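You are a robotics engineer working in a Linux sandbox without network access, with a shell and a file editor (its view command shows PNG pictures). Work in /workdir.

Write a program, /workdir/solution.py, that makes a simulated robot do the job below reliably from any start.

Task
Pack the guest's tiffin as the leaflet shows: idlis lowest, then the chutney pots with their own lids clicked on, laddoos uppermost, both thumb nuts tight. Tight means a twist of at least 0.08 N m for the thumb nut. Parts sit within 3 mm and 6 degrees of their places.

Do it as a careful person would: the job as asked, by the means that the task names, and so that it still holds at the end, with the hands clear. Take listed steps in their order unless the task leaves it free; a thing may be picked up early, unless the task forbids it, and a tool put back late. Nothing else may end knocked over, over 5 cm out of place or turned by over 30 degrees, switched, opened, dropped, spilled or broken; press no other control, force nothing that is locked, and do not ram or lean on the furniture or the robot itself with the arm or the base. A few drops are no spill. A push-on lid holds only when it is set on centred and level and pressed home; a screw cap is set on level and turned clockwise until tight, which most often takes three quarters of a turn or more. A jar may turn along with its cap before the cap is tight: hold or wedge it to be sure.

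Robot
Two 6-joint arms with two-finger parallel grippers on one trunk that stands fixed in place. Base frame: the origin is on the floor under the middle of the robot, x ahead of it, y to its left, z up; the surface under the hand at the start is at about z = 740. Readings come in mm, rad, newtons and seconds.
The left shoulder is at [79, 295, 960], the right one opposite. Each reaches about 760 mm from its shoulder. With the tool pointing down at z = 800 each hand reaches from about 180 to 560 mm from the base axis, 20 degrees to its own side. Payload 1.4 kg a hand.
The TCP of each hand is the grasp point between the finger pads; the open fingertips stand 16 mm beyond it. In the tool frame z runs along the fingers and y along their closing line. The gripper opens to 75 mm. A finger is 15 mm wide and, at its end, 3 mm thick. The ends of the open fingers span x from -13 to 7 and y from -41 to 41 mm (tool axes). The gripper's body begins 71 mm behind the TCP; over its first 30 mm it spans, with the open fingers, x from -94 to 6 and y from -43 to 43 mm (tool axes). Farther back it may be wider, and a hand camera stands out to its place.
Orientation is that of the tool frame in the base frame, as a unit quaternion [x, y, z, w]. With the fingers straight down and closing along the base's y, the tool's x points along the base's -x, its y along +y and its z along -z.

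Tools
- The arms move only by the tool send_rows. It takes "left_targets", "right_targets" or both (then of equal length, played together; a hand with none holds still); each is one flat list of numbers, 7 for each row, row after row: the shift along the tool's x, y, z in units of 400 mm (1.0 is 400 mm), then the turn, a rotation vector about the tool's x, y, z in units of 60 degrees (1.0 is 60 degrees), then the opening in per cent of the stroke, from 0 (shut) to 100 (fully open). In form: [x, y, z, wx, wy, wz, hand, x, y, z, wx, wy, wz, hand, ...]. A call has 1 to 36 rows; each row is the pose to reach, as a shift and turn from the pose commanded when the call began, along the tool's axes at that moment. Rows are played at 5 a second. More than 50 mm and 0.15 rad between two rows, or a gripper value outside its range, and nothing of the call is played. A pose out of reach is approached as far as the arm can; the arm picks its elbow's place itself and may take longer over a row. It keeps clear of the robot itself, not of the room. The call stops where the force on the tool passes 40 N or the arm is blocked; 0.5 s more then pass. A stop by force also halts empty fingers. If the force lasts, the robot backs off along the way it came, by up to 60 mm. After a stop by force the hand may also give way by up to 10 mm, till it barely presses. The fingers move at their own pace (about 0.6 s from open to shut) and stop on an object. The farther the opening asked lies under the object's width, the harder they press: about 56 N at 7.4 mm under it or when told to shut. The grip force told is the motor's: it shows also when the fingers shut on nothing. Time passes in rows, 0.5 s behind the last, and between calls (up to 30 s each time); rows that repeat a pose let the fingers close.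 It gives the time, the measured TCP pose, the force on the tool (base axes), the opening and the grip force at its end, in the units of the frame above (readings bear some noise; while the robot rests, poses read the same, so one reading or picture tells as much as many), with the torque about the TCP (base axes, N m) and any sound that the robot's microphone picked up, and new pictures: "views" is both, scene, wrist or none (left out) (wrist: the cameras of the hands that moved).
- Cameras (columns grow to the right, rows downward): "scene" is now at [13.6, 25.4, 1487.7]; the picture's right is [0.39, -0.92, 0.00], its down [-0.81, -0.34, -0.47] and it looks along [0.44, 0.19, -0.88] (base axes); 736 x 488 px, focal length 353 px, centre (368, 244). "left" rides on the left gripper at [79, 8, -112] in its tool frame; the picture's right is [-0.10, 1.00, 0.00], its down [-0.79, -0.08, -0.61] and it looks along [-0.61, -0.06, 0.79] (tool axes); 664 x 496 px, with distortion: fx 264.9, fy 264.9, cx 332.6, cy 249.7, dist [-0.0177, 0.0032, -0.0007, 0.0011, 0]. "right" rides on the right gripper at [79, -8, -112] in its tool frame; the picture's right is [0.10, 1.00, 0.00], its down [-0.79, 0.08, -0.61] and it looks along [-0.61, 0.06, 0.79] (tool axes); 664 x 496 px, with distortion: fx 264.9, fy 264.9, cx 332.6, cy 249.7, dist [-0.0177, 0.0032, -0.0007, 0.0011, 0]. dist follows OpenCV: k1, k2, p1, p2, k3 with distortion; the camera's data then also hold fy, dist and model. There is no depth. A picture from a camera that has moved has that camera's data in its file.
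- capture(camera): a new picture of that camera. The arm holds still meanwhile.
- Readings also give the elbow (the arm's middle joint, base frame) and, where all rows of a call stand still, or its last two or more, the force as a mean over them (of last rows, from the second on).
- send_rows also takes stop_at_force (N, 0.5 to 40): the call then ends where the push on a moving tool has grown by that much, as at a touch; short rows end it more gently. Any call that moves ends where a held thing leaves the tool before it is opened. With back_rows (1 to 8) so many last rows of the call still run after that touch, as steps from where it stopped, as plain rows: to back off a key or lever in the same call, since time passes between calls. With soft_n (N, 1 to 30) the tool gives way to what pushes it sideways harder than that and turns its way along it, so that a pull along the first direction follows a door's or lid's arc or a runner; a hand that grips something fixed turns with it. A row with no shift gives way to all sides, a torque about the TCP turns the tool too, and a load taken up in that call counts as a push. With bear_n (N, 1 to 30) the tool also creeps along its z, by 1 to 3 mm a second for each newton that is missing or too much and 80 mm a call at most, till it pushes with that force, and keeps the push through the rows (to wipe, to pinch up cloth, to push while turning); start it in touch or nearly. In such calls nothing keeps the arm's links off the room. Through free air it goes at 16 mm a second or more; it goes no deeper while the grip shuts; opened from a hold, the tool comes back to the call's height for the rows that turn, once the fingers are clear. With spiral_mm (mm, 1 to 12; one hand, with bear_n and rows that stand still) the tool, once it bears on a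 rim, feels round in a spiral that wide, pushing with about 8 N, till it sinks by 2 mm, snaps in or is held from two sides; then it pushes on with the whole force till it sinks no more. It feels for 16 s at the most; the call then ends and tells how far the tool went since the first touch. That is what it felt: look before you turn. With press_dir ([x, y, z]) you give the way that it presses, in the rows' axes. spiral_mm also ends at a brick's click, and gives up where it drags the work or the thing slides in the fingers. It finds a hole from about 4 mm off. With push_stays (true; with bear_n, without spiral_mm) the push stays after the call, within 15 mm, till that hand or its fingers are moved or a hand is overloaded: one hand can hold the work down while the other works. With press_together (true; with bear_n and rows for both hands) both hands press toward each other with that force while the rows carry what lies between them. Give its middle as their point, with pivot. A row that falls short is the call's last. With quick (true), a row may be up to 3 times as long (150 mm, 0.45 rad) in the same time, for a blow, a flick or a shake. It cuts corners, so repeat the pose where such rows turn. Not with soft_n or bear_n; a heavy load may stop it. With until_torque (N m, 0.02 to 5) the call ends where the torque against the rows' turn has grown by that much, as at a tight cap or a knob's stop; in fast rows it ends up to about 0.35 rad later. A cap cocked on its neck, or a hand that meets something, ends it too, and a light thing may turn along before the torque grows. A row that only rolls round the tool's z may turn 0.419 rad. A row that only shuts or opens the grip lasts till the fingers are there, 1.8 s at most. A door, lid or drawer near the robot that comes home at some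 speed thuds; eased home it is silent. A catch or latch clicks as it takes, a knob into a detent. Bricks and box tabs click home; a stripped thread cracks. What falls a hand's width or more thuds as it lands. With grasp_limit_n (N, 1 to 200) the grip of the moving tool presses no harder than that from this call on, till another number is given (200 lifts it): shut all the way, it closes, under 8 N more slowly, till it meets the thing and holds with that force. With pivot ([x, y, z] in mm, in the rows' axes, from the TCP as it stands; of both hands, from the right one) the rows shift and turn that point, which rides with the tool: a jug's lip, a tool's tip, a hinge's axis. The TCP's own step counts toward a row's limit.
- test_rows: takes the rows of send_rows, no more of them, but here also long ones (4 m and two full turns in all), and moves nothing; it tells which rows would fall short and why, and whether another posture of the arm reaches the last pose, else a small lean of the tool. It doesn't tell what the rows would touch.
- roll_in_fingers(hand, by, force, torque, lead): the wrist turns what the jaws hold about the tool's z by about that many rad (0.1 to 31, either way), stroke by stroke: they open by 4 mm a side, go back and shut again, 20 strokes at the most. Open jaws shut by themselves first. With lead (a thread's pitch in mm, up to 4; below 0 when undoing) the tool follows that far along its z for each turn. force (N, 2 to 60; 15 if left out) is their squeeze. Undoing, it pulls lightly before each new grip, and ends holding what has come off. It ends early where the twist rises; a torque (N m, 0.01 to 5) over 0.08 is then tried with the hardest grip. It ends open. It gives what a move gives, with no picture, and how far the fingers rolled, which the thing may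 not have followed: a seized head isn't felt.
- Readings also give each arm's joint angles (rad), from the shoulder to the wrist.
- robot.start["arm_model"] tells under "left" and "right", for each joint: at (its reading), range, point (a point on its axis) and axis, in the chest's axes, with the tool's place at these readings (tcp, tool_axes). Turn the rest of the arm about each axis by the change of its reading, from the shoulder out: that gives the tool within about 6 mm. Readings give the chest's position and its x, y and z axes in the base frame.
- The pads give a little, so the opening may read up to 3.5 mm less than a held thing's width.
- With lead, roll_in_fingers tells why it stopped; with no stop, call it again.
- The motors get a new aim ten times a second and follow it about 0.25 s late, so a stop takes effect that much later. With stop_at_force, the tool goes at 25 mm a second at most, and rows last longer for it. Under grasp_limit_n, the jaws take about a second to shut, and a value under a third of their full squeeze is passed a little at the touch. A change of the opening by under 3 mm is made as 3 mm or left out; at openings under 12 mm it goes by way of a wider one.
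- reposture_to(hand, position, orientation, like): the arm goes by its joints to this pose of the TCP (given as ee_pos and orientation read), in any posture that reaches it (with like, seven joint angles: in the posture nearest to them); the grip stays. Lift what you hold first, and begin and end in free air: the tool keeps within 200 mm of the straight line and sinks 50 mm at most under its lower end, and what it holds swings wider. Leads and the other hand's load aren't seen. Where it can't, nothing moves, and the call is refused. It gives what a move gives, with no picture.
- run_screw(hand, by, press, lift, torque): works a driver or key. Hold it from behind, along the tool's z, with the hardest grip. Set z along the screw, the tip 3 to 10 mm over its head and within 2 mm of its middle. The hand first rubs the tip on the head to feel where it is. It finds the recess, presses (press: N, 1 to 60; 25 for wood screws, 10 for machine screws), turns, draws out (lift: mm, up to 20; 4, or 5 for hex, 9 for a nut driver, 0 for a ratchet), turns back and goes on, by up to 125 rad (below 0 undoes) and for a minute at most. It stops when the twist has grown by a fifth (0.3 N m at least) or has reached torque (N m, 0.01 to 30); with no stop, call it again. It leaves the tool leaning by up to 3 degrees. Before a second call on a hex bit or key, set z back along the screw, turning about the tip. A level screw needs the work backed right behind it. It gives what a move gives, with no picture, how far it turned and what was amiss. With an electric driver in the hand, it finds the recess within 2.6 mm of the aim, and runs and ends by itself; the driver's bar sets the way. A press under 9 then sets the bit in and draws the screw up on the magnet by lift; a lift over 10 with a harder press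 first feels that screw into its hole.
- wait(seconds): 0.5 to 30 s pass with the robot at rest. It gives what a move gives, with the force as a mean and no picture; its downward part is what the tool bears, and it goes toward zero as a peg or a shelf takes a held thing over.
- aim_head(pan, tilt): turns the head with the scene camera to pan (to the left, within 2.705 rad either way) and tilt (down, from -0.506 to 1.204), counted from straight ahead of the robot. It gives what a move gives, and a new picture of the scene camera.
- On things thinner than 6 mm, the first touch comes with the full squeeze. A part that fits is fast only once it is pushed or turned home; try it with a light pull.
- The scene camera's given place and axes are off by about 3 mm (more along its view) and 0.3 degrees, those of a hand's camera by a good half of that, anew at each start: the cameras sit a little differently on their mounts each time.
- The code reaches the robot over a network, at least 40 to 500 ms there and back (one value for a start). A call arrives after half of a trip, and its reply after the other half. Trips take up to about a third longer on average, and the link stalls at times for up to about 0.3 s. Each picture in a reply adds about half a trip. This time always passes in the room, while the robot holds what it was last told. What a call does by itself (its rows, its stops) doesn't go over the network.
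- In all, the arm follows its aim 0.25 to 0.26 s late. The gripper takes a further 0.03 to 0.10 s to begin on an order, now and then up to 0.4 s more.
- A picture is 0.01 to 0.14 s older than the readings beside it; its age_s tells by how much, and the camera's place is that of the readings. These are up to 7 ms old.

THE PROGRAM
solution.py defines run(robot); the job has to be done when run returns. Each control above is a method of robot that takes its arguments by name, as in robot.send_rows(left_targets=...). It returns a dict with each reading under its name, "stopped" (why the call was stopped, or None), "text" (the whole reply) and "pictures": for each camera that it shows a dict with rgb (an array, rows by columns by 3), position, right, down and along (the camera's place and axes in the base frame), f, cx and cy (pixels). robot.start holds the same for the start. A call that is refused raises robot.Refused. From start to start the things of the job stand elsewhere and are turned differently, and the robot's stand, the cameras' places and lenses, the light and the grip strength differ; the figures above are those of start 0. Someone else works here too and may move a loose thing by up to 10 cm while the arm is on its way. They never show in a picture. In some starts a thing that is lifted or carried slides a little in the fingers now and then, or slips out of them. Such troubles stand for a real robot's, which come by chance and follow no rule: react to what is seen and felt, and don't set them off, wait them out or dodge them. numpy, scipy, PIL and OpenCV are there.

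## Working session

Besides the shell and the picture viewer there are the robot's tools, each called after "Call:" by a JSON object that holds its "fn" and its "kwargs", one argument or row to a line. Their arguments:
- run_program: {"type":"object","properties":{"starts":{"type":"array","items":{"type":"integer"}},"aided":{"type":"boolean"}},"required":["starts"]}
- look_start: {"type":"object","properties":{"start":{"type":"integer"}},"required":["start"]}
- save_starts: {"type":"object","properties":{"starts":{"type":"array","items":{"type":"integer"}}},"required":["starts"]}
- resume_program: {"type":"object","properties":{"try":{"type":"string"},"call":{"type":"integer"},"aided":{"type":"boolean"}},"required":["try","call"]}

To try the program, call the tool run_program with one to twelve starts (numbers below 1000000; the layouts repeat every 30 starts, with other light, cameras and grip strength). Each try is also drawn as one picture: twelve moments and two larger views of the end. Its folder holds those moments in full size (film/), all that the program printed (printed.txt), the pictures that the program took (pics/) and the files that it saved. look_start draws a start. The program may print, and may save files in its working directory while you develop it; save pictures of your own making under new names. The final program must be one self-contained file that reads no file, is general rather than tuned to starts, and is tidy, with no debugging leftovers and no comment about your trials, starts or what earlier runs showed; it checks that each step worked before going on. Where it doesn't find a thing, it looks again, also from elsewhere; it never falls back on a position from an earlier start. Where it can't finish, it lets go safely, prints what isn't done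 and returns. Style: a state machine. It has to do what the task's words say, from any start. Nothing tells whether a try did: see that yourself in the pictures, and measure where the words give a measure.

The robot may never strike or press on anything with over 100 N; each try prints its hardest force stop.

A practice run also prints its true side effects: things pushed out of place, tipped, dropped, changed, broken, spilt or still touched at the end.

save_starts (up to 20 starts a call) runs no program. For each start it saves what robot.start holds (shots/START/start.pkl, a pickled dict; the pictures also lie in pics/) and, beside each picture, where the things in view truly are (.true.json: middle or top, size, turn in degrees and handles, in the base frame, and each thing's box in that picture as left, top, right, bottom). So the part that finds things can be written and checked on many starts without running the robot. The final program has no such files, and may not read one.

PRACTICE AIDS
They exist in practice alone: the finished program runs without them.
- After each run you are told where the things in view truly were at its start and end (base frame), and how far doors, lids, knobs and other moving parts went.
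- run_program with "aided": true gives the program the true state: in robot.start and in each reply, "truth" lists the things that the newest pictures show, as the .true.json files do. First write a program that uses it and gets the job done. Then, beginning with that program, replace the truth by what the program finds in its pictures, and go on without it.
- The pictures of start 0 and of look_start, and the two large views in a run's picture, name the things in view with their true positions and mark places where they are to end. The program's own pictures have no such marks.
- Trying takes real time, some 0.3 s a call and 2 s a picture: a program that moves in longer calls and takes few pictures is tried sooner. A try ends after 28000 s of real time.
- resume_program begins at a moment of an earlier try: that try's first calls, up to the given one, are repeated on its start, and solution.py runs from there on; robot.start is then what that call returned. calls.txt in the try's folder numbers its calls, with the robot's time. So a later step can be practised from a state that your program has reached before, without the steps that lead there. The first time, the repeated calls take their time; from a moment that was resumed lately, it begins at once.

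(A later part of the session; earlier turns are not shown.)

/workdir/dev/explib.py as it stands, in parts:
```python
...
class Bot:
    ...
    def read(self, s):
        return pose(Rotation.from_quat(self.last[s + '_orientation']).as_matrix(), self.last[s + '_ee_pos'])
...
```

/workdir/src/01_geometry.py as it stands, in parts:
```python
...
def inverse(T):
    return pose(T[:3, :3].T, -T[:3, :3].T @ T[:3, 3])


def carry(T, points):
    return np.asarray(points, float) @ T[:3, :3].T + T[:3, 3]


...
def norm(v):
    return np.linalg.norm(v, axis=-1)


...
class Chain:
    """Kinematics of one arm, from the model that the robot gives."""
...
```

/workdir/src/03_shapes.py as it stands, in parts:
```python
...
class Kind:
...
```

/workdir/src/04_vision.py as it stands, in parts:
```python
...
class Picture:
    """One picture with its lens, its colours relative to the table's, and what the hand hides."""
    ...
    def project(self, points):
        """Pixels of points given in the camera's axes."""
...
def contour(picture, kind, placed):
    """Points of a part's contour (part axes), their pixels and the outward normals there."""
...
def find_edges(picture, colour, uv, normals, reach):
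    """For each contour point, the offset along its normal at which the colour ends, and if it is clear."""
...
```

View /tmp/m.png

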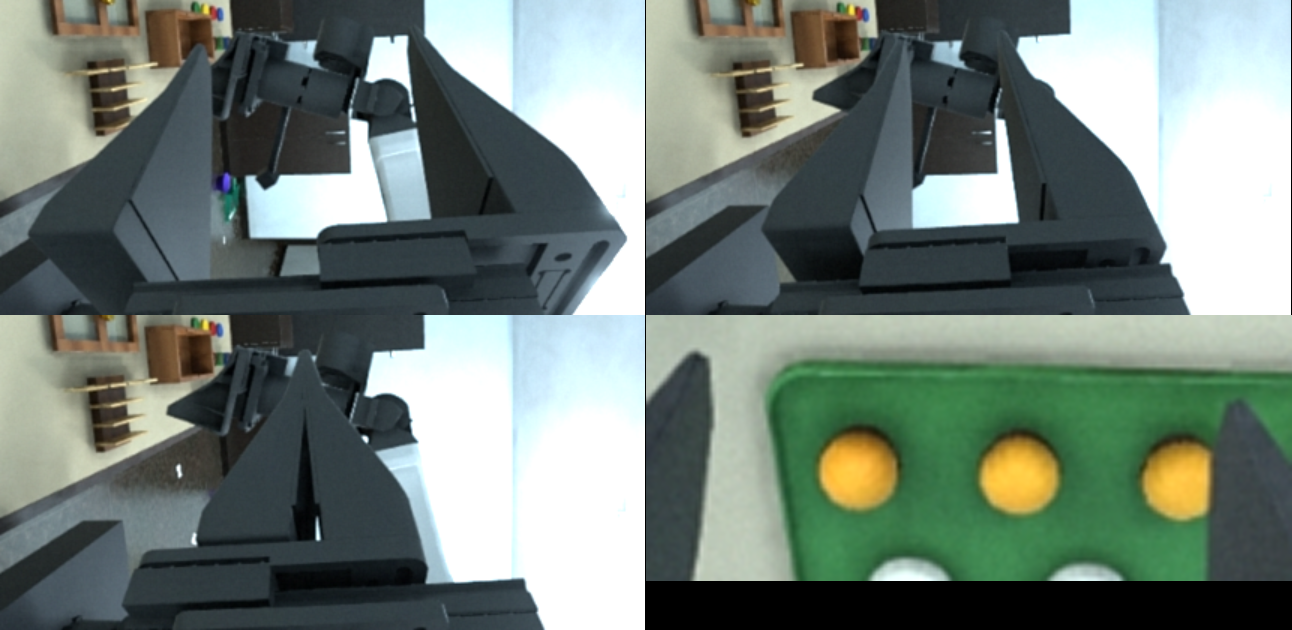

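```bash
cd /workdir; cat > dev/load.py <<'E'
import glob,pickle,sys
import numpy as np
np.set_printoptions(precision=2,suppress=True,linewidth=170)
def load(upto='99'):
    g={'__name__':'sol'}
    import types
    m=types.ModuleType('sol'); sys.modules['sol']=m
    for f in sorted(glob.glob('/workdir/src/*.py')):
        if f.split('/')[-1][:2]<=upto: exec(compile(open(f).read(),f,'exec'),m.__dict__)
    return m
def readT(r,s):
    from scipy.spatial.transform import Rotation
    T=np.eye(4); T[:3,:3]=Rotation.from_quat(r[s+'_orientation']).as_matrix(); T[:3,3]=r[s+'_ee_pos']; return T
def log(run): return pickle.load(open(f'/workdir/runs/{run}/log.pkl','rb'))
E
cat > /tmp/t.py <<'E'
import sys; sys.path.insert(0,'/workdir/dev')
from load import *; load('04'); from sol import *
# polyline nodes of the +y finger's silhouette
nodes=np.array([[-38,37.5,-20],[-29,37.5,-10],[-20,37.5,0],[-12,37.5,8],[-4,37.5,16],[6.5,37.5,16],[6.5,40,16],[6.5,43,8],[6.5,45.5,0],[6.5,50,-10],[6.5,54.5,-20.]])
def mk(nodes):
    rows=[];seg=[]
    for i,(a,b) in enumerate(zip(nodes[:-1],nodes[1:])):
        n=max(2,int(norm(b-a)/2.5)); t=(b-a)/norm(b-a)
        out=np.cross(t,a-np.array([79,0,-112.])); out/=-norm(out)
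        for k in range(n): rows.append(np.r_[a+(b-a)*(k+.5)/n,out,t]); seg.append((i,(k+.5)/n))
    h=np.array(rows); return Kind('fingers','dark',0,0,0,outline=np.vstack([h,h*np.tile([1,-1,1],3)])),seg+seg
pics=[]
for s in range(30):
    st=pickle.load(open(f'shots/{s}/start.pkl','rb'))
    for side in SIDES:
        p=Picture(st['pictures'][side],side); pics.append((p,inverse(p.given)@Chain(st,side).tool))
slack=np.diag([1e-6]*3+[9]*3)
from scipy.optimize import least_squares
for it in range(6):
    K,seg=mk(nodes); sh=[];obs=[];sup=[]
    for p,Z in pics:
        s=fit(p,K,Z,slack,reach=10)
        if s is None or s.support<0.45: continue
        sup.append((s.support,s.scatter)); sh.append(Z[:3,:3].T@(s.placed[:3,3]-Z[:3,3]))
        P,uv,n=contour(p,K,s.placed); o,c=find_edges(p,'dark',uv,n,3)
        obs.append((p,s.placed,uv+o[:,None]*n,n,c))
    sh=np.array(sh); print(len(sh),np.median(sh,0),sh.std(0),np.median(sup,0))
    idx=np.array([a for a,b in seg]); fr=np.array([b for a,b in seg])[:,None]; sg=np.ones((len(seg),3)); sg[len(seg)//2:,1]=-1
    def f(x):
        N=nodes+x.reshape(-1,3); P=(N[idx]*(1-fr)+N[idx+1]*fr)*sg
        return np.concatenate([(np.sum((p.project(carry(T,P))-e)*n,1))*c for p,T,e,n,c in obs[:40]]+[x*1.0])
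    x=least_squares(f,np.zeros(nodes.size),loss='soft_l1',f_scale=0.4).x
    nodes=nodes+x.reshape(-1,3); m=np.median(sh,0); nodes+=[m[0],0,m[2]]
print(np.round(nodes,1).tolist())
print(np.array([ (Z[:3,:3]@v) for (p,Z),v in zip(pics,sh)]).std(0))
E
python3 /tmp/t.py
```

```text
0 nan nan nan
numpy/_core/fromnumeric.py:3860: RuntimeWarning: Mean of empty slice.
  return _methods._mean(a, axis=axis, dtype=dtype,
numpy/_core/_methods.py:144: RuntimeWarning: invalid value encountered in scalar divide
  ret = ret.dtype.type(ret / rcount)
numpy/_core/_methods.py:222: RuntimeWarning: Degrees of freedom <= 0 for slice
  ret = _var(a, axis=axis, dtype=dtype, out=out, ddof=ddof,
numpy/_core/_methods.py:180: RuntimeWarning: invalid value encountered in divide
  arrmean = um.true_divide(arrmean, div, out=arrmean,
numpy/_core/_methods.py:214: RuntimeWarning: invalid value encountered in scalar divide
  ret = ret.dtype.type(ret / rcount)
Traceback (most recent call last):
  File "/tmp/t.py", line 33, in <module>
    nodes=nodes+x.reshape(-1,3); m=np.median(sh,0); nodes+=[m[0],0,m[2]]
                                                            ~^^^
IndexError: invalid index to scalar variable.
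```

```bash
cd /workdir; ls . dev src runs; wc -l src/* dev/*
```

```text
.:
dev
pics
runs
shots
solution.py
src
start0

dev:
cal1.py
cal2.py
cal3.py
e1.py
e2.py
e3.py
e4.py
e5.py
e6.py
explib.py
fr1.py
kin.py
load.py
mont.py
pnp.py
truth.py

runs:
003_start9
004_start0
005_start2
006_start0
006_start13
006_start3
007_start0
008_start0
009_start0
009_start14
009_start2
009_start21
009_start28
009_start7

src:
01_geometry.py
03_shapes.py
04_vision.py
  125 src/01_geometry.py
   81 src/03_shapes.py
  214 src/04_vision.py
   53 dev/cal1.py
   31 dev/cal2.py
   33 dev/cal3.py
   37 dev/e1.py
   33 dev/e2.py
   41 dev/e3.py
   45 dev/e4.py
   36 dev/e5.py
   48 dev/e6.py
   45 dev/explib.py
   13 dev/fr1.py
   69 dev/kin.py
   14 dev/load.py
   12 dev/mont.py
   17 dev/pnp.py
    8 dev/truth.py
  955 total
```

```bash
cd /workdir; cat src/01_geometry.py src/03_shapes.py src/04_vision.py
```

```text
"""Packs a three-tier tiffin carrier in the order of its leaflet.

The program is a state machine (see Job).  Every picture refines one estimate of
where the parts are and of how far the soft arms lie from their readings; every
move is planned against that estimate, and every step is checked before the next.
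Lengths are in mm and angles in rad, in the robot's base frame.
"""
import itertools
from dataclasses import dataclass, field

import cv2
import numpy as np
from scipy.spatial.transform import Rotation

# ------------------------------------------------------------------ geometry

DEG = np.pi / 180
UP = np.array([0.0, 0.0, 1.0])
TOOL_DOWN = np.diag([-1.0, 1.0, -1.0])
SIDES = ("left", "right")
TABLE_Z = 740.0


def skew(v):
    return np.array([[0, -v[2], v[1]], [v[2], 0, -v[0]], [-v[1], v[0], 0.0]])


def rot(v):
    return cv2.Rodrigues(np.asarray(v, float))[0]


def rotvec(R):
    return Rotation.from_matrix(R).as_rotvec()


def rot_z(angle):
    c, s = np.cos(angle), np.sin(angle)
    return np.array([[c, -s, 0], [s, c, 0], [0, 0, 1.0]])


def pose(R, p):
    T = np.eye(4)
    T[:3, :3], T[:3, 3] = R, p
    return T


def inverse(T):
    return pose(T[:3, :3].T, -T[:3, :3].T @ T[:3, 3])


def carry(T, points):
    return np.asarray(points, float) @ T[:3, :3].T + T[:3, 3]


def shifted(T, shift):
    return pose(T[:3, :3], T[:3, 3] + shift)


def nudged(T, twist):
    """T turned about its own origin by twist[:3] and shifted by twist[3:], in the outer axes."""
    return pose(rot(twist[:3]) @ T[:3, :3], T[:3, 3] + twist[3:])


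def twist_between(A, B):
    return np.r_[rotvec(B[:3, :3] @ A[:3, :3].T), B[:3, 3] - A[:3, 3]]


def blend(A, B, share):
    return nudged(A, share * twist_between(A, B))


def wrap(angle, period=2 * np.pi):
    return (angle + period / 2) % period - period / 2


def heading(angle):
    return np.array([np.cos(angle), np.sin(angle), 0.0])


def yaw_of(T):
    return np.arctan2(T[1, 0], T[0, 0])


def tilt_of(T):
    return np.arccos(np.clip(T[2, 2], -1, 1))


def norm(v):
    return np.linalg.norm(v, axis=-1)


def tool_axes(yaw, pitch=0.0):
    """Fingers down with the camera behind them, then pitched ahead about the closing line."""
    return rot_z(yaw) @ rot([0, -pitch, 0]) @ TOOL_DOWN


class Chain:
    """Kinematics of one arm, from the model that the robot gives."""

    MOVING = [0, 1, 3, 4, 5, 6]

    def __init__(self, start, side):
        model = start["arm_model"][side]
        chest = pose(np.array(start["chest axes"], float).T, start["chest position"])
        self.at = np.array(model["at"])[self.MOVING]
        self.limits = np.array(model["range"])[self.MOVING]
        self.points = carry(chest, np.array(model["point"])[self.MOVING])
        axes = np.array(model["axis"])[self.MOVING] @ chest[:3, :3].T
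        self.axes = axes / norm(axes)[:, None]
        R = Rotation.from_matrix(np.array(model["tool_axes"]).T).as_matrix()
        self.tool = chest @ pose(R, model["tcp"])
        self.base = self.points[0]

    def frames(self, q):
        """The tool's pose, and a point on each joint's axis with its direction."""
        R, p = np.eye(3), np.zeros(3)
        points, axes = np.empty((6, 3)), np.empty((6, 3))
        for j, turn in enumerate(q - self.at):
            points[j], axes[j] = R @ self.points[j] + p, R @ self.axes[j]
            R = R @ rot(self.axes[j] * turn)
            p = points[j] - R @ self.points[j]
        return pose(R, p) @ self.tool, points, axes

    def forward(self, q):
        return self.frames(q)[0]


# ------------------------------------------------------------------ the parts
# A part's origin is the middle of its foot; its x axis runs through its holes.

ROD_X, ROD_RADIUS, ROD_TOP = 64.0, 3.0, 165.5
PLATE_RADIUS, PLATE_TOP = 55.0, 4.0
TIN_RADIUS, TIN_TOP, EAR_TOP = 52.5, 45.0, 43.0
EAR_RADIUS, HOLE_RADIUS = 9.5, 4.5
LID_TOP, KNOB_RADIUS, KNOB_TOP = 4.0, 11.0, 25.0
STRIP_TOP, GRIP_Z, GRIP_RADIUS = 3.0, 36.0, 7.0


def arc(x, z, radius, start, stop, spacing, inward=False):
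    """Points (first three columns) and outward normals of a level arc about (x, 0, z)."""
    count = max(3, int(abs(stop - start) * radius / spacing))
    angles = start + (stop - start) * (np.arange(count) + 0.5) / count
    out = np.c_[np.cos(angles), np.sin(angles), np.zeros(count)]
    return np.c_[out * radius + [x, 0, z], -out if inward else out]


def edge(a, b, z, spacing):
    """The same for a straight edge that has the part on its left."""
    a, b = np.r_[a, z], np.r_[b, z]
    count = max(2, int(norm(b - a) / spacing))
    points = a + np.outer((np.arange(count) + 0.5) / count, b - a)
    return np.c_[points, np.tile(np.cross(b - a, UP) / norm(b - a), (count, 1))]


def both_ends(*pieces):
    half = np.vstack(pieces)
    return np.vstack([half, half * [-1, -1, 1, -1, -1, 1]])


def eared_disc(z, ear_z):
    return both_ends(arc(0, z, TIN_RADIUS, 13 * DEG, 167 * DEG, 4.0),
                     arc(ROD_X, ear_z, EAR_RADIUS, -110 * DEG, 110 * DEG, 2.0),
                     arc(ROD_X, ear_z, HOLE_RADIUS, 0, 2 * np.pi, 2.0, inward=True))


def turned(profile):
    """Points all over a solid of revolution, from (radius, height) pairs."""
    return np.vstack([arc(0, z, radius, 0, 2 * np.pi, radius / 8)[:, :3] for radius, z in profile])


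@dataclass
class Kind:
    name: str
    colour: str
    radius: float                 # of the round body
    height: float
    face: float                   # height at which its outline is looked for
    outline: np.ndarray = None    # flat parts: points and normals of the top face's edge
    skin: np.ndarray = None       # round parts: points of the surface


def pot_kinds(colour):
    return [Kind(colour + " pot", colour, 18.0, 28.0, 20.0, skin=turned([(17.0, 0), (18.0, 28)])),
            Kind(colour + " lid", colour, 20.0, 10.0, 7.0, skin=turned([(20.0, 0), (20.0, 10)]))]


KINDS = {kind.name: kind for kind in [
    Kind("frame", "steel", PLATE_RADIUS, ROD_TOP, PLATE_TOP, outline=both_ends(
        arc(0, PLATE_TOP, PLATE_RADIUS, 15 * DEG, 165 * DEG, 4.0),
        edge((57, -11), (74, -11), PLATE_TOP, 2.5), edge((75, -10), (75, 10), PLATE_TOP, 2.5),
        edge((74, 11), (57, 11), PLATE_TOP, 2.5))),
    Kind("tin", "steel", TIN_RADIUS, 46.0, TIN_TOP, outline=eared_disc(TIN_TOP, EAR_TOP)),
    Kind("lid", "steel", TIN_RADIUS, KNOB_TOP, LID_TOP, outline=eared_disc(LID_TOP, LID_TOP)),
    Kind("handle", "steel", 11.0, 43.0, STRIP_TOP, outline=both_ends(
        edge((-74, -11), (74, -11), STRIP_TOP, 4.0), edge((75, -10), (75, 10), STRIP_TOP, 2.0),
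        arc(ROD_X, STRIP_TOP, HOLE_RADIUS, 0, 2 * np.pi, 2.0, inward=True))),
    Kind("idli", "white", 20.0, 20.0, 10.0, skin=turned(
        [(20 * np.cos(a), 10 + 10 * np.sin(a)) for a in np.arange(-60, 76, 15) * DEG])),
    Kind("laddoo", "orange", 16.0, 31.0, 17.0, skin=turned(
        [(15.5 * np.cos(a), 15.5 + 15.5 * np.sin(a)) for a in np.arange(0, 76, 15) * DEG])),
    Kind("nut", "brass", 12.0, 12.0, 9.0, skin=turned([(12.0, 0), (12.0, 12)])),
    *pot_kinds("red"), *pot_kinds("green")]}

# Sections through a finger: tool z, x of its back edge, thickness.  Its flat edge is at FINGER_X.
FINGER_X, FINGER_END = 6.5, 16.0
FINGER = np.array([[16, -4, 3], [0, -20, 8], [-20, -38, 17], [-40, -65, 30], [-48, -92, 38], [-62, -94, 38.0]])


# ------------------------------------------------------------------ pictures

# Weights of red, green and blue that make a colour stand out; the table gives zero or less.
CONTRASTS = {"steel": (-1, 0, 1), "white": (0.45, 0, 0), "orange": (0.4, 0, -0.4), "brass": (0.5, 0, -0.5),
             "red": (0.6, -0.6, 0), "green": (-0.35, 0.7, -0.35), "dark": (-0.1, -0.1, -0.1)}


def sample(image, uv):
    """Bilinear values of an image at points of any array shape."""
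    flat = np.asarray(uv, np.float32).reshape(-1, 2)
    padded = np.resize(flat, (-(-len(flat) // 512), 512, 2))
    values = cv2.remap(image, padded, None, cv2.INTER_LINEAR, borderMode=cv2.BORDER_REPLICATE)
    return values.reshape(-1, *image.shape[2:])[:len(flat)].reshape(uv.shape[:-1] + image.shape[2:])


def step_up(values, low, high):
    return np.clip((values - low) / (high - low), 0, 1)


class Picture:
    """One picture with its lens, its colours relative to the table's, and what the hand hides."""

    def __init__(self, data, camera, white=None):
        self.camera = camera
        self.rgb = np.asarray(data["rgb"], np.float32)
        self.focal = np.array([data["f"], data.get("fy", data["f"])], float)
        self.middle = np.array([data["cx"], data["cy"]], float)
        self.lens = np.array(data.get("dist", np.zeros(5)), float)
        axes = Rotation.from_matrix(np.c_[data["right"], data["down"], data["along"]])
        self.given = pose(axes.as_matrix(), data["position"])
        self.size = np.array(self.rgb.shape[1::-1])
        self.hidden = np.zeros(self.rgb.shape[:2], np.uint8)
        self.white = self.table_colour() if white is None else white
        self.colours = cv2.GaussianBlur(self.rgb, (0, 0), 0.7) / self.white.astype(np.float32)
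        self.light = self.colours.mean(axis=2)
        self.contrasts = {}

    def project(self, points):
        """Pixels of points given in the camera's axes."""
        depth = np.maximum(points[..., 2], 0.3 * norm(points))
        x, y = points[..., 0] / depth, points[..., 1] / depth
        k1, k2, p1, p2, k3 = self.lens
        r2 = x * x + y * y
        gain = 1 + r2 * (k1 + r2 * (k2 + r2 * k3))
        bent = np.stack([x * gain + 2 * p1 * x * y + p2 * (r2 + 2 * x * x),
                         y * gain + 2 * p2 * x * y + p1 * (r2 + 2 * y * y)], axis=-1)
        return bent * self.focal + self.middle

    def shows(self, uv):
        inside = np.all((uv > 3) & (uv < self.size - 4), axis=-1)
        return inside & (sample(self.hidden, uv) == 0)

    def hide(self, points, margin=4):
        """Marks the convex body around these points (camera axes) as hiding what is behind it."""
        hull = cv2.convexHull(np.round(self.project(points)).astype(np.int32))
        cv2.fillConvexPoly(self.hidden, hull, 255)
        cv2.polylines(self.hidden, [hull], True, 255, 2 * margin + 1)

    def table_colour(self):
        """The commonest hue where the table must be."""
        x, y = np.meshgrid(np.arange(300, 700, 8.0), np.arange(-450, 550, 8.0))
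        uv = self.project(carry(inverse(self.given), np.c_[x.ravel(), y.ravel(), np.full(x.size, TABLE_Z)]))
        seen = sample(cv2.GaussianBlur(self.rgb, (0, 0), 1.5), uv[self.shows(uv)])
        seen = seen[(seen.mean(axis=1) > 45) & (seen.max(axis=1) < 250)]
        hues = seen / seen.mean(axis=1, keepdims=True)
        hue = np.array([1.02, 1.03, 0.95])
        for reach in (0.12, 0.08, 0.05, 0.04, 0.04):
            near = norm(hues - hue) < reach
            if near.sum() > 20:
                hue = np.median(hues[near], axis=0)
        return hue

    def contrast(self, colour):
        if colour not in self.contrasts:
            self.contrasts[colour] = self.colours @ np.array(CONTRASTS[colour], np.float32)
        return self.contrasts[colour]


def likeness(colours, colour):
    """How far colours (relative to the table's) belong to a class, from 0 to 1."""
    r, g, b = np.moveaxis(colours, -1, 0)
    light = (r + g + b) / 3 + 3
    blue, green = (b - r) / light, (g - (r + b) / 2) / light
    if colour == "steel":
        return step_up(blue, 0.07, 0.19) * step_up(green, 0.25, 0.12)
    if colour == "white":
        return step_up(blue, -0.1, 0.0) * step_up(blue, 0.26, 0.19) * step_up(green, 0.2, 0.08) * step_up(light, 45, 70)
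    if colour in ("orange", "brass"):
        return step_up(blue, -0.2, -0.5) * step_up(green, -0.12, -0.02) * step_up(green, 0.6, 0.4)
    if colour == "red":
        return step_up(blue, -0.15, -0.4) * step_up(green, -0.08, -0.18)
    if colour == "green":
        return step_up(green, 0.12, 0.3) * step_up(blue, -0.5, -0.3)
    return step_up(np.hypot(blue, green), 0.14, 0.07) * step_up(light, 15, 30)


def contour(picture, kind, placed):
    """Points of a part's contour (part axes), their pixels and the outward normals there."""
    if kind.outline is not None:
        points, normals = kind.outline[:, :3], kind.outline[:, 3:6]
        along = kind.outline[:, 6:] if kind.outline.shape[1] > 6 else np.cross(UP, normals)
        uv, ahead, out = (picture.project(carry(placed, p)) for p in (points, points + 0.2 * along,
                                                                      points + 0.2 * normals))
        across = (ahead - uv)[:, ::-1] * [1, -1]
        across *= (np.sign(np.sum(across * (out - uv), axis=1)) / (norm(across) + 1e-9))[:, None]
        return points, uv, across
    uv = picture.project(carry(placed, kind.skin))
    corners = cv2.convexHull(uv.astype(np.float32), returnPoints=False)[:, 0]
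    corners = np.r_[corners, corners[0]]
    length = np.r_[0, np.cumsum(norm(np.diff(uv[corners], axis=0)))]
    stations = np.linspace(0, length[-1], 48, endpoint=False)
    points = np.stack([np.interp(stations, length, column) for column in kind.skin[corners].T], axis=1)
    uv = picture.project(carry(placed, points))
    across = (np.roll(uv, -1, axis=0) - np.roll(uv, 1, axis=0))[:, ::-1] * [1, -1]
    across *= (np.sign(np.sum(across * (uv - uv.mean(axis=0)), axis=1)) / (norm(across) + 1e-9))[:, None]
    return points, uv, across


def find_edges(picture, colour, uv, normals, reach):
    """For each contour point, the offset along its normal at which the colour ends, and if it is clear."""
    offsets = np.arange(-reach - 1, reach + 1.1, 0.5)
    line = uv[:, None] + offsets[:, None] * normals[:, None]
    aside = normals[:, None, ::-1] * [1, -1]
    profile = sum(sample(picture.contrast(colour), line + k * aside) for k in (-1, 0, 1)) / 3
    drop = profile[:, :-2] - profile[:, 2:]
    offsets = offsets[1:-1]
    peaks = (drop[:, 1:-1] >= drop[:, :-2]) & (drop[:, 1:-1] >= drop[:, 2:])
    best = 1 + np.argmax(peaks * drop[:, 1:-1] * np.exp(-0.5 * (offsets[1:-1] / reach) ** 2), axis=1)
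    rows = np.arange(len(uv))
    before, top, after = drop[rows, best - 1], drop[rows, best], drop[rows, best + 1]
    found = offsets[best] + 0.25 * np.clip((after - before) / (2 * top - before - after + 1e-6), -1, 1)
    return found, peaks[rows, best - 1] & (top > 0.6 + 0.02 * sample(picture.light, uv))


@dataclass
class Sighting:
    """A part's pose in a camera's axes.  For a twist t away from it the misfit is root @ t - pull."""
    kind: Kind
    placed: np.ndarray
    root: np.ndarray
    pull: np.ndarray
    seen: float         # share of the contour that was in view
    support: float      # share of that which the picture bears out
    fill: float         # how well the colour inside suits
    scatter: float      # px


def best_shift(picture, colour, uv, normals, reach):
    """The shift in pixels that lays a contour best on the edges of its colour."""
    span = np.arange(-reach, reach + 0.1, 1.0 if reach <= 12 else 2.0)
    shifts = np.stack(np.meshgrid(span, span), axis=-1).reshape(-1, 2)
    moved = uv + shifts[:, None]
    image = picture.contrast(colour)
    drop = (sample(image, moved - 1.5 * normals) - sample(image, moved + 1.5 * normals)) / (sample(picture.light, moved) + 20)
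    score = (np.clip(drop, -0.12, 0.12) * picture.shows(moved)).mean(axis=1)
    return shifts[np.argmax(score * (1 - 0.15 * (norm(shifts) / reach) ** 2))]


def fit(picture, kind, guess, slack, reach=8, visible=None):
    """Fits a part's contour to a picture, starting from its pose `guess` in the camera's axes.

    slack is the covariance of that guess as a twist; visible tells which points nothing hides.
    """
    def view(placed):
        points, uv, normals = contour(picture, kind, placed)
        shown = picture.shows(uv) & picture.shows(uv + 3 * normals)
        if visible is not None:
            shown &= visible(carry(placed, points))
        return points[shown], uv[shown], normals[shown], shown.mean()

    if guess[2, 3] < 40:
        return None
    placed, firmness = guess, np.linalg.inv(slack)
    points, uv, normals, seen = view(placed)
    if len(points) < 12:
        return None
    if reach:
        shift = best_shift(picture, kind.colour, uv, normals, reach)
        depth = carry(placed, points)[:, 2].mean()
        guess = placed = shifted(placed, np.r_[shift / picture.focal * depth, 0])
    for window, tolerance in ((5, 4.0), (4, 3.0), (3, 2.0), (2, 1.4), (2, 1.2)):
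        points, uv, normals, seen = view(placed)
        if len(points) < 12:
            return None
        offsets, clear = find_edges(picture, kind.colour, uv, normals, window)
        at = carry(placed, points)
        slopes = np.stack([np.sum((picture.project(at + 0.1 * e) - uv) * normals, axis=1) / 0.1
                           for e in np.eye(3)], axis=1)
        J = np.c_[np.cross(at - placed[:3, 3], slopes), slopes, np.ones(len(at))]
        prior = np.pad(firmness, (0, 1))
        prior[6, 6] = 1 / 0.3 ** 2
        back = np.r_[twist_between(placed, guess), 0]
        step = np.zeros(7)
        for limit in (2 * tolerance, 1.4 * tolerance, tolerance):
            weights = clear * np.clip(1 - ((offsets - J @ step) / limit) ** 2, 0, 1) ** 2 / 0.5 ** 2
            step = np.linalg.solve(J.T @ (J * weights[:, None]) + prior, J.T @ (weights * offsets) + prior @ back)
        placed = nudged(placed, step[:6])
    misfit = offsets - J @ step
    good = clear & (np.abs(misfit) < 0.9)
    if good.sum() < 10:
        return None
    # Errors that all points share (blur, a slightly wrong model) bound what a contour can tell.
    shared = np.c_[0.3 * J[:, 6], 0.15 * normals, 0.5 * DEG * J[:, :3], 0.15 * J[:, 3:6]]
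    root_weights = np.sqrt(weights)[:, None]
    A, B = np.c_[J[:, :6], offsets - J[:, :6] @ step[:6]] * root_weights, shared * root_weights
    normal = A.T @ A - A.T @ B @ np.linalg.solve(B.T @ B + np.eye(B.shape[1]), B.T @ A)
    values, vectors = np.linalg.eigh(normal[:6, :6])
    keep = values > 1e-3
    root = (vectors[:, keep] * np.sqrt(values[keep])).T
    pull = vectors[:, keep].T @ normal[:6, 6] / np.sqrt(values[keep])
    fill = likeness(sample(picture.colours, uv - 2 * normals), kind.colour).mean()
    return Sighting(kind, placed, root, pull, seen, good.mean(), fill, np.sqrt(np.mean(misfit[good] ** 2)))
```

```bash
cd /workdir; cat dev/kin.py dev/explib.py dev/e6.py dev/load.py dev/mont.py dev/truth.py; cat /tmp/t.py
```

```text
import time
import numpy as np
import cv2
from scipy.spatial.transform import Rotation

def rot(v):
    return Rotation.from_rotvec(np.asarray(v, float)).as_matrix()

def rotvec(R):
    return Rotation.from_matrix(R).as_rotvec()

def pose(R, p):
    T = np.eye(4); T[:3, :3] = R; T[:3, 3] = p
    return T

def inv(T):
    return pose(T[:3, :3].T, -T[:3, :3].T @ T[:3, 3])

def rz(a):
    c, s = np.cos(a), np.sin(a)
    return np.array([[c, -s, 0], [s, c, 0], [0, 0, 1.]])

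DOWN = np.diag([-1., 1., -1.])
ACTIVE = [0, 1, 3, 4, 5, 6]

def axis_rot(a, t):
    K = np.array([[0, -a[2], a[1]], [a[2], 0, -a[0]], [-a[1], a[0], 0]])
    return np.eye(3) + np.sin(t) * K + (1 - np.cos(t)) * K @ K

class Chain:
    def __init__(self, start, side):
        m = start['arm_model'][side]
        C = np.array(start['chest axes'], float).T
        c = np.array(start['chest position'], float)
        self.q0 = np.array(m['at'])[ACTIVE]
        self.lim = np.array(m['range'])[ACTIVE]
        self.pts = np.array(m['point'])[ACTIVE] @ C.T + c
        ax = np.array(m['axis'])[ACTIVE] @ C.T
        self.axes = ax / np.linalg.norm(ax, axis=1)[:, None]
        R = Rotation.from_matrix(C @ np.array(m['tool_axes']).T).as_matrix()
        self.T0 = pose(R, C @ np.array(m['tcp']) + c)

    def fk(self, q, full=False):
        R, p = np.eye(3), np.zeros(3)
        pts, axes = [], []
        for a, o, d in zip(self.axes, self.pts, np.asarray(q) - self.q0):
            pts.append(R @ o + p); axes.append(R @ a)
            Rj = axis_rot(a, d)
            p = p + R @ (o - Rj @ o)
            R = R @ Rj
        T = pose(R, p) @ self.T0
        return (T, np.array(pts), np.array(axes)) if full else T

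    def jac(self, q):
        T, pts, axes = self.fk(q, True)
        return T, np.vstack([np.cross(axes, T[:3, 3] - pts).T, axes.T])

    def ik(self, T, q, margin=0.0, iters=40):
        q = np.array(q, float)
        W = np.array([1, 1, 1, 200, 200, 200.])
        for _ in range(iters):
            F, J = self.jac(q)
            e = np.r_[T[:3, 3] - F[:3, 3], rotvec(T[:3, :3] @ F[:3, :3].T)] * W
            if np.abs(e).max() < 0.05:
                return q, True
            J = J * W[:, None]
            d = np.linalg.solve(J.T @ J + 25 * np.eye(6), J.T @ e)
            q = np.clip(q + d * min(1, 0.5 / np.abs(d).max()), self.lim[:, 0] + margin, self.lim[:, 1] - margin)
        return q, False
import pickle
LOG = []
class Bot:
    def __init__(self, robot):
        self.r = robot
        self.last = robot.start
        self.chain = {s: Chain(robot.start, s) for s in ('left', 'right')}
        self.cmd = {s: self.read(s) for s in ('left', 'right')}
        self.open = {'left': 100., 'right': 100.}
        LOG.append(('start', {}, robot.start))
    def call(self, name, **kw):
        res = getattr(self.r, name)(**kw)
        LOG.append((name, kw, res))
        if 'left_ee_pos' in res: self.last = res
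        return res
    def read(self, s):
        return pose(Rotation.from_quat(self.last[s + '_orientation']).as_matrix(), self.last[s + '_ee_pos'])
    def q(self, s):
        return np.array(self.last[s + '_joint angles'])[ACTIVE]
    def err(self, s, T):
        M = self.read(s)
        return np.round(M[:3, 3] - T[:3, 3], 1), np.round(np.degrees(rotvec(M[:3, :3] @ T[:3, :3].T)), 2)
    def go(self, s, T, opening=None, step=35., turn=0.12, hold=0, **kw):
        A = self.cmd[s]
        if opening is not None: self.open[s] = opening
        d = inv(A) @ T
        w = rotvec(d[:3, :3])
        n = int(max(1, np.ceil(np.linalg.norm(d[:3, 3]) / step), np.ceil(np.linalg.norm(w) / turn)))
        rows = []
        for i in list(range(1, n + 1)) + [n] * hold:
            rows += list(d[:3, 3] * i / n / 400) + list(w * i / n / np.radians(60)) + [self.open[s]]
        res = self.call('send_rows', **{s + '_targets': [float(x) for x in rows]}, **kw)
        self.cmd[s] = T
        return res
    def repo(self, s, T):
        res = self.call('reposture_to', hand=s, position=[float(x) for x in T[:3, 3]], orientation=[float(x) for x in Rotation.from_matrix(T[:3, :3]).as_quat()])
        self.cmd[s] = T
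        return res
def save():
    pickle.dump(LOG, open('log.pkl', 'wb'))
def tool(p, yaw=0., tilt=0., az=0.):
    a = np.radians(az)
    return pose(rot(np.radians(tilt) * np.array([np.sin(a), -np.cos(a), 0])) @ rz(np.radians(yaw)) @ DOWN, p)
def campose(R, c, side):
    return pose(R, np.array(c) - R @ np.array([79, 8 if side == 'left' else -8, -112.]))
def run(robot):
    b = Bot(robot)
    def feas(side, T):
        return b.chain[side].ik(T, [0,0.4,1.4,1.0,1.57,0], margin=0.06, iters=60)[1]
    def mv(side, T, views='wrist', **kw):
        A = b.cmd[side]; D = inv(A) @ T; q0 = b.q(side); good = np.linalg.norm(rotvec(D[:3,:3])) < 2.8
        for f in np.linspace(0,1,12)[1:]:
            q0, ok = b.chain[side].ik(A @ pose(rot(rotvec(D[:3,:3])*f), D[:3,3]*f), q0, margin=0.03)
            good &= ok
        if not good:
            b.repo(side, T)
        return b.go(side, T, views=views, hold=2 if views != 'none' else 0, **kw)
    try:
        tr = robot.start['truth']
        for side, sg in (('left',1),('right',-1)):
            b.repo(side, tool([130, sg*560, 1000], sg*75, 10, sg*75))
        seen = {}
        for pan, tilt in [(0.55,0.95),(-0.15,1.0)]:
            r = b.call('aim_head', pan=pan, tilt=tilt)
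            for t in r['truth']: seen[(t['name'], tuple(t['centre']))] = t
        fr = [t for t in seen.values() if 'frame' in t['name']][0]
        for side, sg in (('left',1),('right',-1)):
            if side == 'left':
                S = [(330,520,0,0,0),(470,500,15,25,20),(330,330,80,5,0),(380,260,0,10,0),(330,200,-85,0,0),(480,150,-10,30,-20),(330,60,-20,5,-40)]
            else:
                S = [(330,-300,0,0,0),(470,-230,10,25,10),(330,-200,95,5,20),(330,-60,20,5,40),(460,-20,25,35,35),(380,-180,-70,5,20)]
            for x,y,yaw,tilt,az in S:
                r = mv(side, tool([x,y,975], yaw, tilt, az))
                for t in r['truth']: seen[(t['name'], tuple(t['centre']))] = t
            for t in list(seen.values()):
                c = np.array(t['centre'], float)
                if (c[1] > 40) != (side == 'left') and t is not fr: continue
                if t['name'] in ('laddoo','small idli') and c[1] > -150: continue
                if c[1] < -450: continue
                az = np.degrees(np.arctan2(c[1]-sg*300, c[0]-60))
                near = np.hypot(*(c[:2]-fr['centre'][:2])) < 200
                if near and t is not fr: continue
                z = t['foot_top_z'][1] + (55 if t is not fr else 50)
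                for tilt in (0,15,30,45,55):
                    T = tool([c[0],c[1],z], az, tilt, az)
                    T[:3,3] -= T[:3,0]*(25 if 'tiffin' in t['name'] else 5)
                    U = T.copy(); U[2,3] = 965; U[:3,3] -= np.r_[T[:2,2],0]*60
                    if feas(side, T) and feas(side, U) and T[0,3] > 270: break
                else: continue
                mv(side, U, views='none'); mv(side, T); mv(side, U, views='none')
            b.repo(side, tool([130, sg*560, 1000], sg*75, 10, sg*75))
    finally:
        save()
import glob,pickle,sys
import numpy as np
np.set_printoptions(precision=2,suppress=True,linewidth=170)
def load(upto='99'):
    g={'__name__':'sol'}
    import types
    m=types.ModuleType('sol'); sys.modules['sol']=m
    for f in sorted(glob.glob('/workdir/src/*.py')):
        if f.split('/')[-1][:2]<=upto: exec(compile(open(f).read(),f,'exec'),m.__dict__)
    return m
def readT(r,s):
    from scipy.spatial.transform import Rotation
    T=np.eye(4); T[:3,:3]=Rotation.from_quat(r[s+'_orientation']).as_matrix(); T[:3,3]=r[s+'_ee_pos']; return T
def log(run): return pickle.load(open(f'/workdir/runs/{run}/log.pkl','rb'))
import sys
from PIL import Image
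def mont(files,cols=2,scale=1.0,crop=None,rot=False,out='/tmp/m.png',gain=1.0):
    ims=[Image.open(f).convert('RGB') if isinstance(f,str) else Image.fromarray(f) for f in files]
    if crop: ims=[im.crop(crop) for im in ims]
    if rot: ims=[im.rotate(180) for im in ims]
    if gain!=1: ims=[im.point(lambda v:min(255,int(v*gain))) for im in ims]
    ims=[im.resize((int(im.width*scale),int(im.height*scale)),Image.LANCZOS) for im in ims]
    w=max(i.width for i in ims);h=max(i.height for i in ims)
    W=Image.new('RGB',(w*cols,h*((len(ims)+cols-1)//cols)))
    for i,im in enumerate(ims): W.paste(im,((i%cols)*w,(i//cols)*h))
    W.save(out)
import json,numpy as np
def things(s):
    seen={}
    for c in ['scene','left','right']:
        d=json.load(open(f'/workdir/shots/{s}/pics/000_{c}.true.json'))
        for t in d['things']:
            seen[(t['name'],tuple(t['centre']))]=t
    return list(seen.values())
import sys; sys.path.insert(0,'/workdir/dev')
from load import *; load('04'); from sol import *
# polyline nodes of the +y finger's silhouette
nodes=np.array([[-38,37.5,-20],[-29,37.5,-10],[-20,37.5,0],[-12,37.5,8],[-4,37.5,16],[6.5,37.5,16],[6.5,40,16],[6.5,43,8],[6.5,45.5,0],[6.5,50,-10],[6.5,54.5,-20.]])
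def mk(nodes):
    rows=[];seg=[]
    for i,(a,b) in enumerate(zip(nodes[:-1],nodes[1:])):
        n=max(2,int(norm(b-a)/2.5)); t=(b-a)/norm(b-a)
        out=np.cross(t,a-np.array([79,0,-112.])); out/=-norm(out)
        for k in range(n): rows.append(np.r_[a+(b-a)*(k+.5)/n,out,t]); seg.append((i,(k+.5)/n))
    h=np.array(rows); return Kind('fingers','dark',0,0,0,outline=np.vstack([h,h*np.tile([1,-1,1],3)])),seg+seg
pics=[]
for s in range(30):
    st=pickle.load(open(f'shots/{s}/start.pkl','rb'))
    for side in SIDES:
        p=Picture(st['pictures'][side],side); pics.append((p,inverse(p.given)@Chain(st,side).tool))
slack=np.diag([1e-6]*3+[9]*3)
from scipy.optimize import least_squares
for it in range(6):
    K,seg=mk(nodes); sh=[];obs=[];sup=[]
    for p,Z in pics:
        s=fit(p,K,Z,slack,reach=10)
        if s is None or s.support<0.45: continue
        sup.append((s.support,s.scatter)); sh.append(Z[:3,:3].T@(s.placed[:3,3]-Z[:3,3]))
        P,uv,n=contour(p,K,s.placed); o,c=find_edges(p,'dark',uv,n,3)
        obs.append((p,s.placed,uv+o[:,None]*n,n,c))
    sh=np.array(sh); print(len(sh),np.median(sh,0),sh.std(0),np.median(sup,0))
    idx=np.array([a for a,b in seg]); fr=np.array([b for a,b in seg])[:,None]; sg=np.ones((len(seg),3)); sg[len(seg)//2:,1]=-1
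    def f(x):
        N=nodes+x.reshape(-1,3); P=(N[idx]*(1-fr)+N[idx+1]*fr)*sg
        return np.concatenate([(np.sum((p.project(carry(T,P))-e)*n,1))*c for p,T,e,n,c in obs[:40]]+[x*1.0])
    x=least_squares(f,np.zeros(nodes.size),loss='soft_l1',f_scale=0.4).x
    nodes=nodes+x.reshape(-1,3); m=np.median(sh,0); nodes+=[m[0],0,m[2]]
print(np.round(nodes,1).tolist())
print(np.array([ (Z[:3,:3]@v) for (p,Z),v in zip(pics,sh)]).std(0))
```

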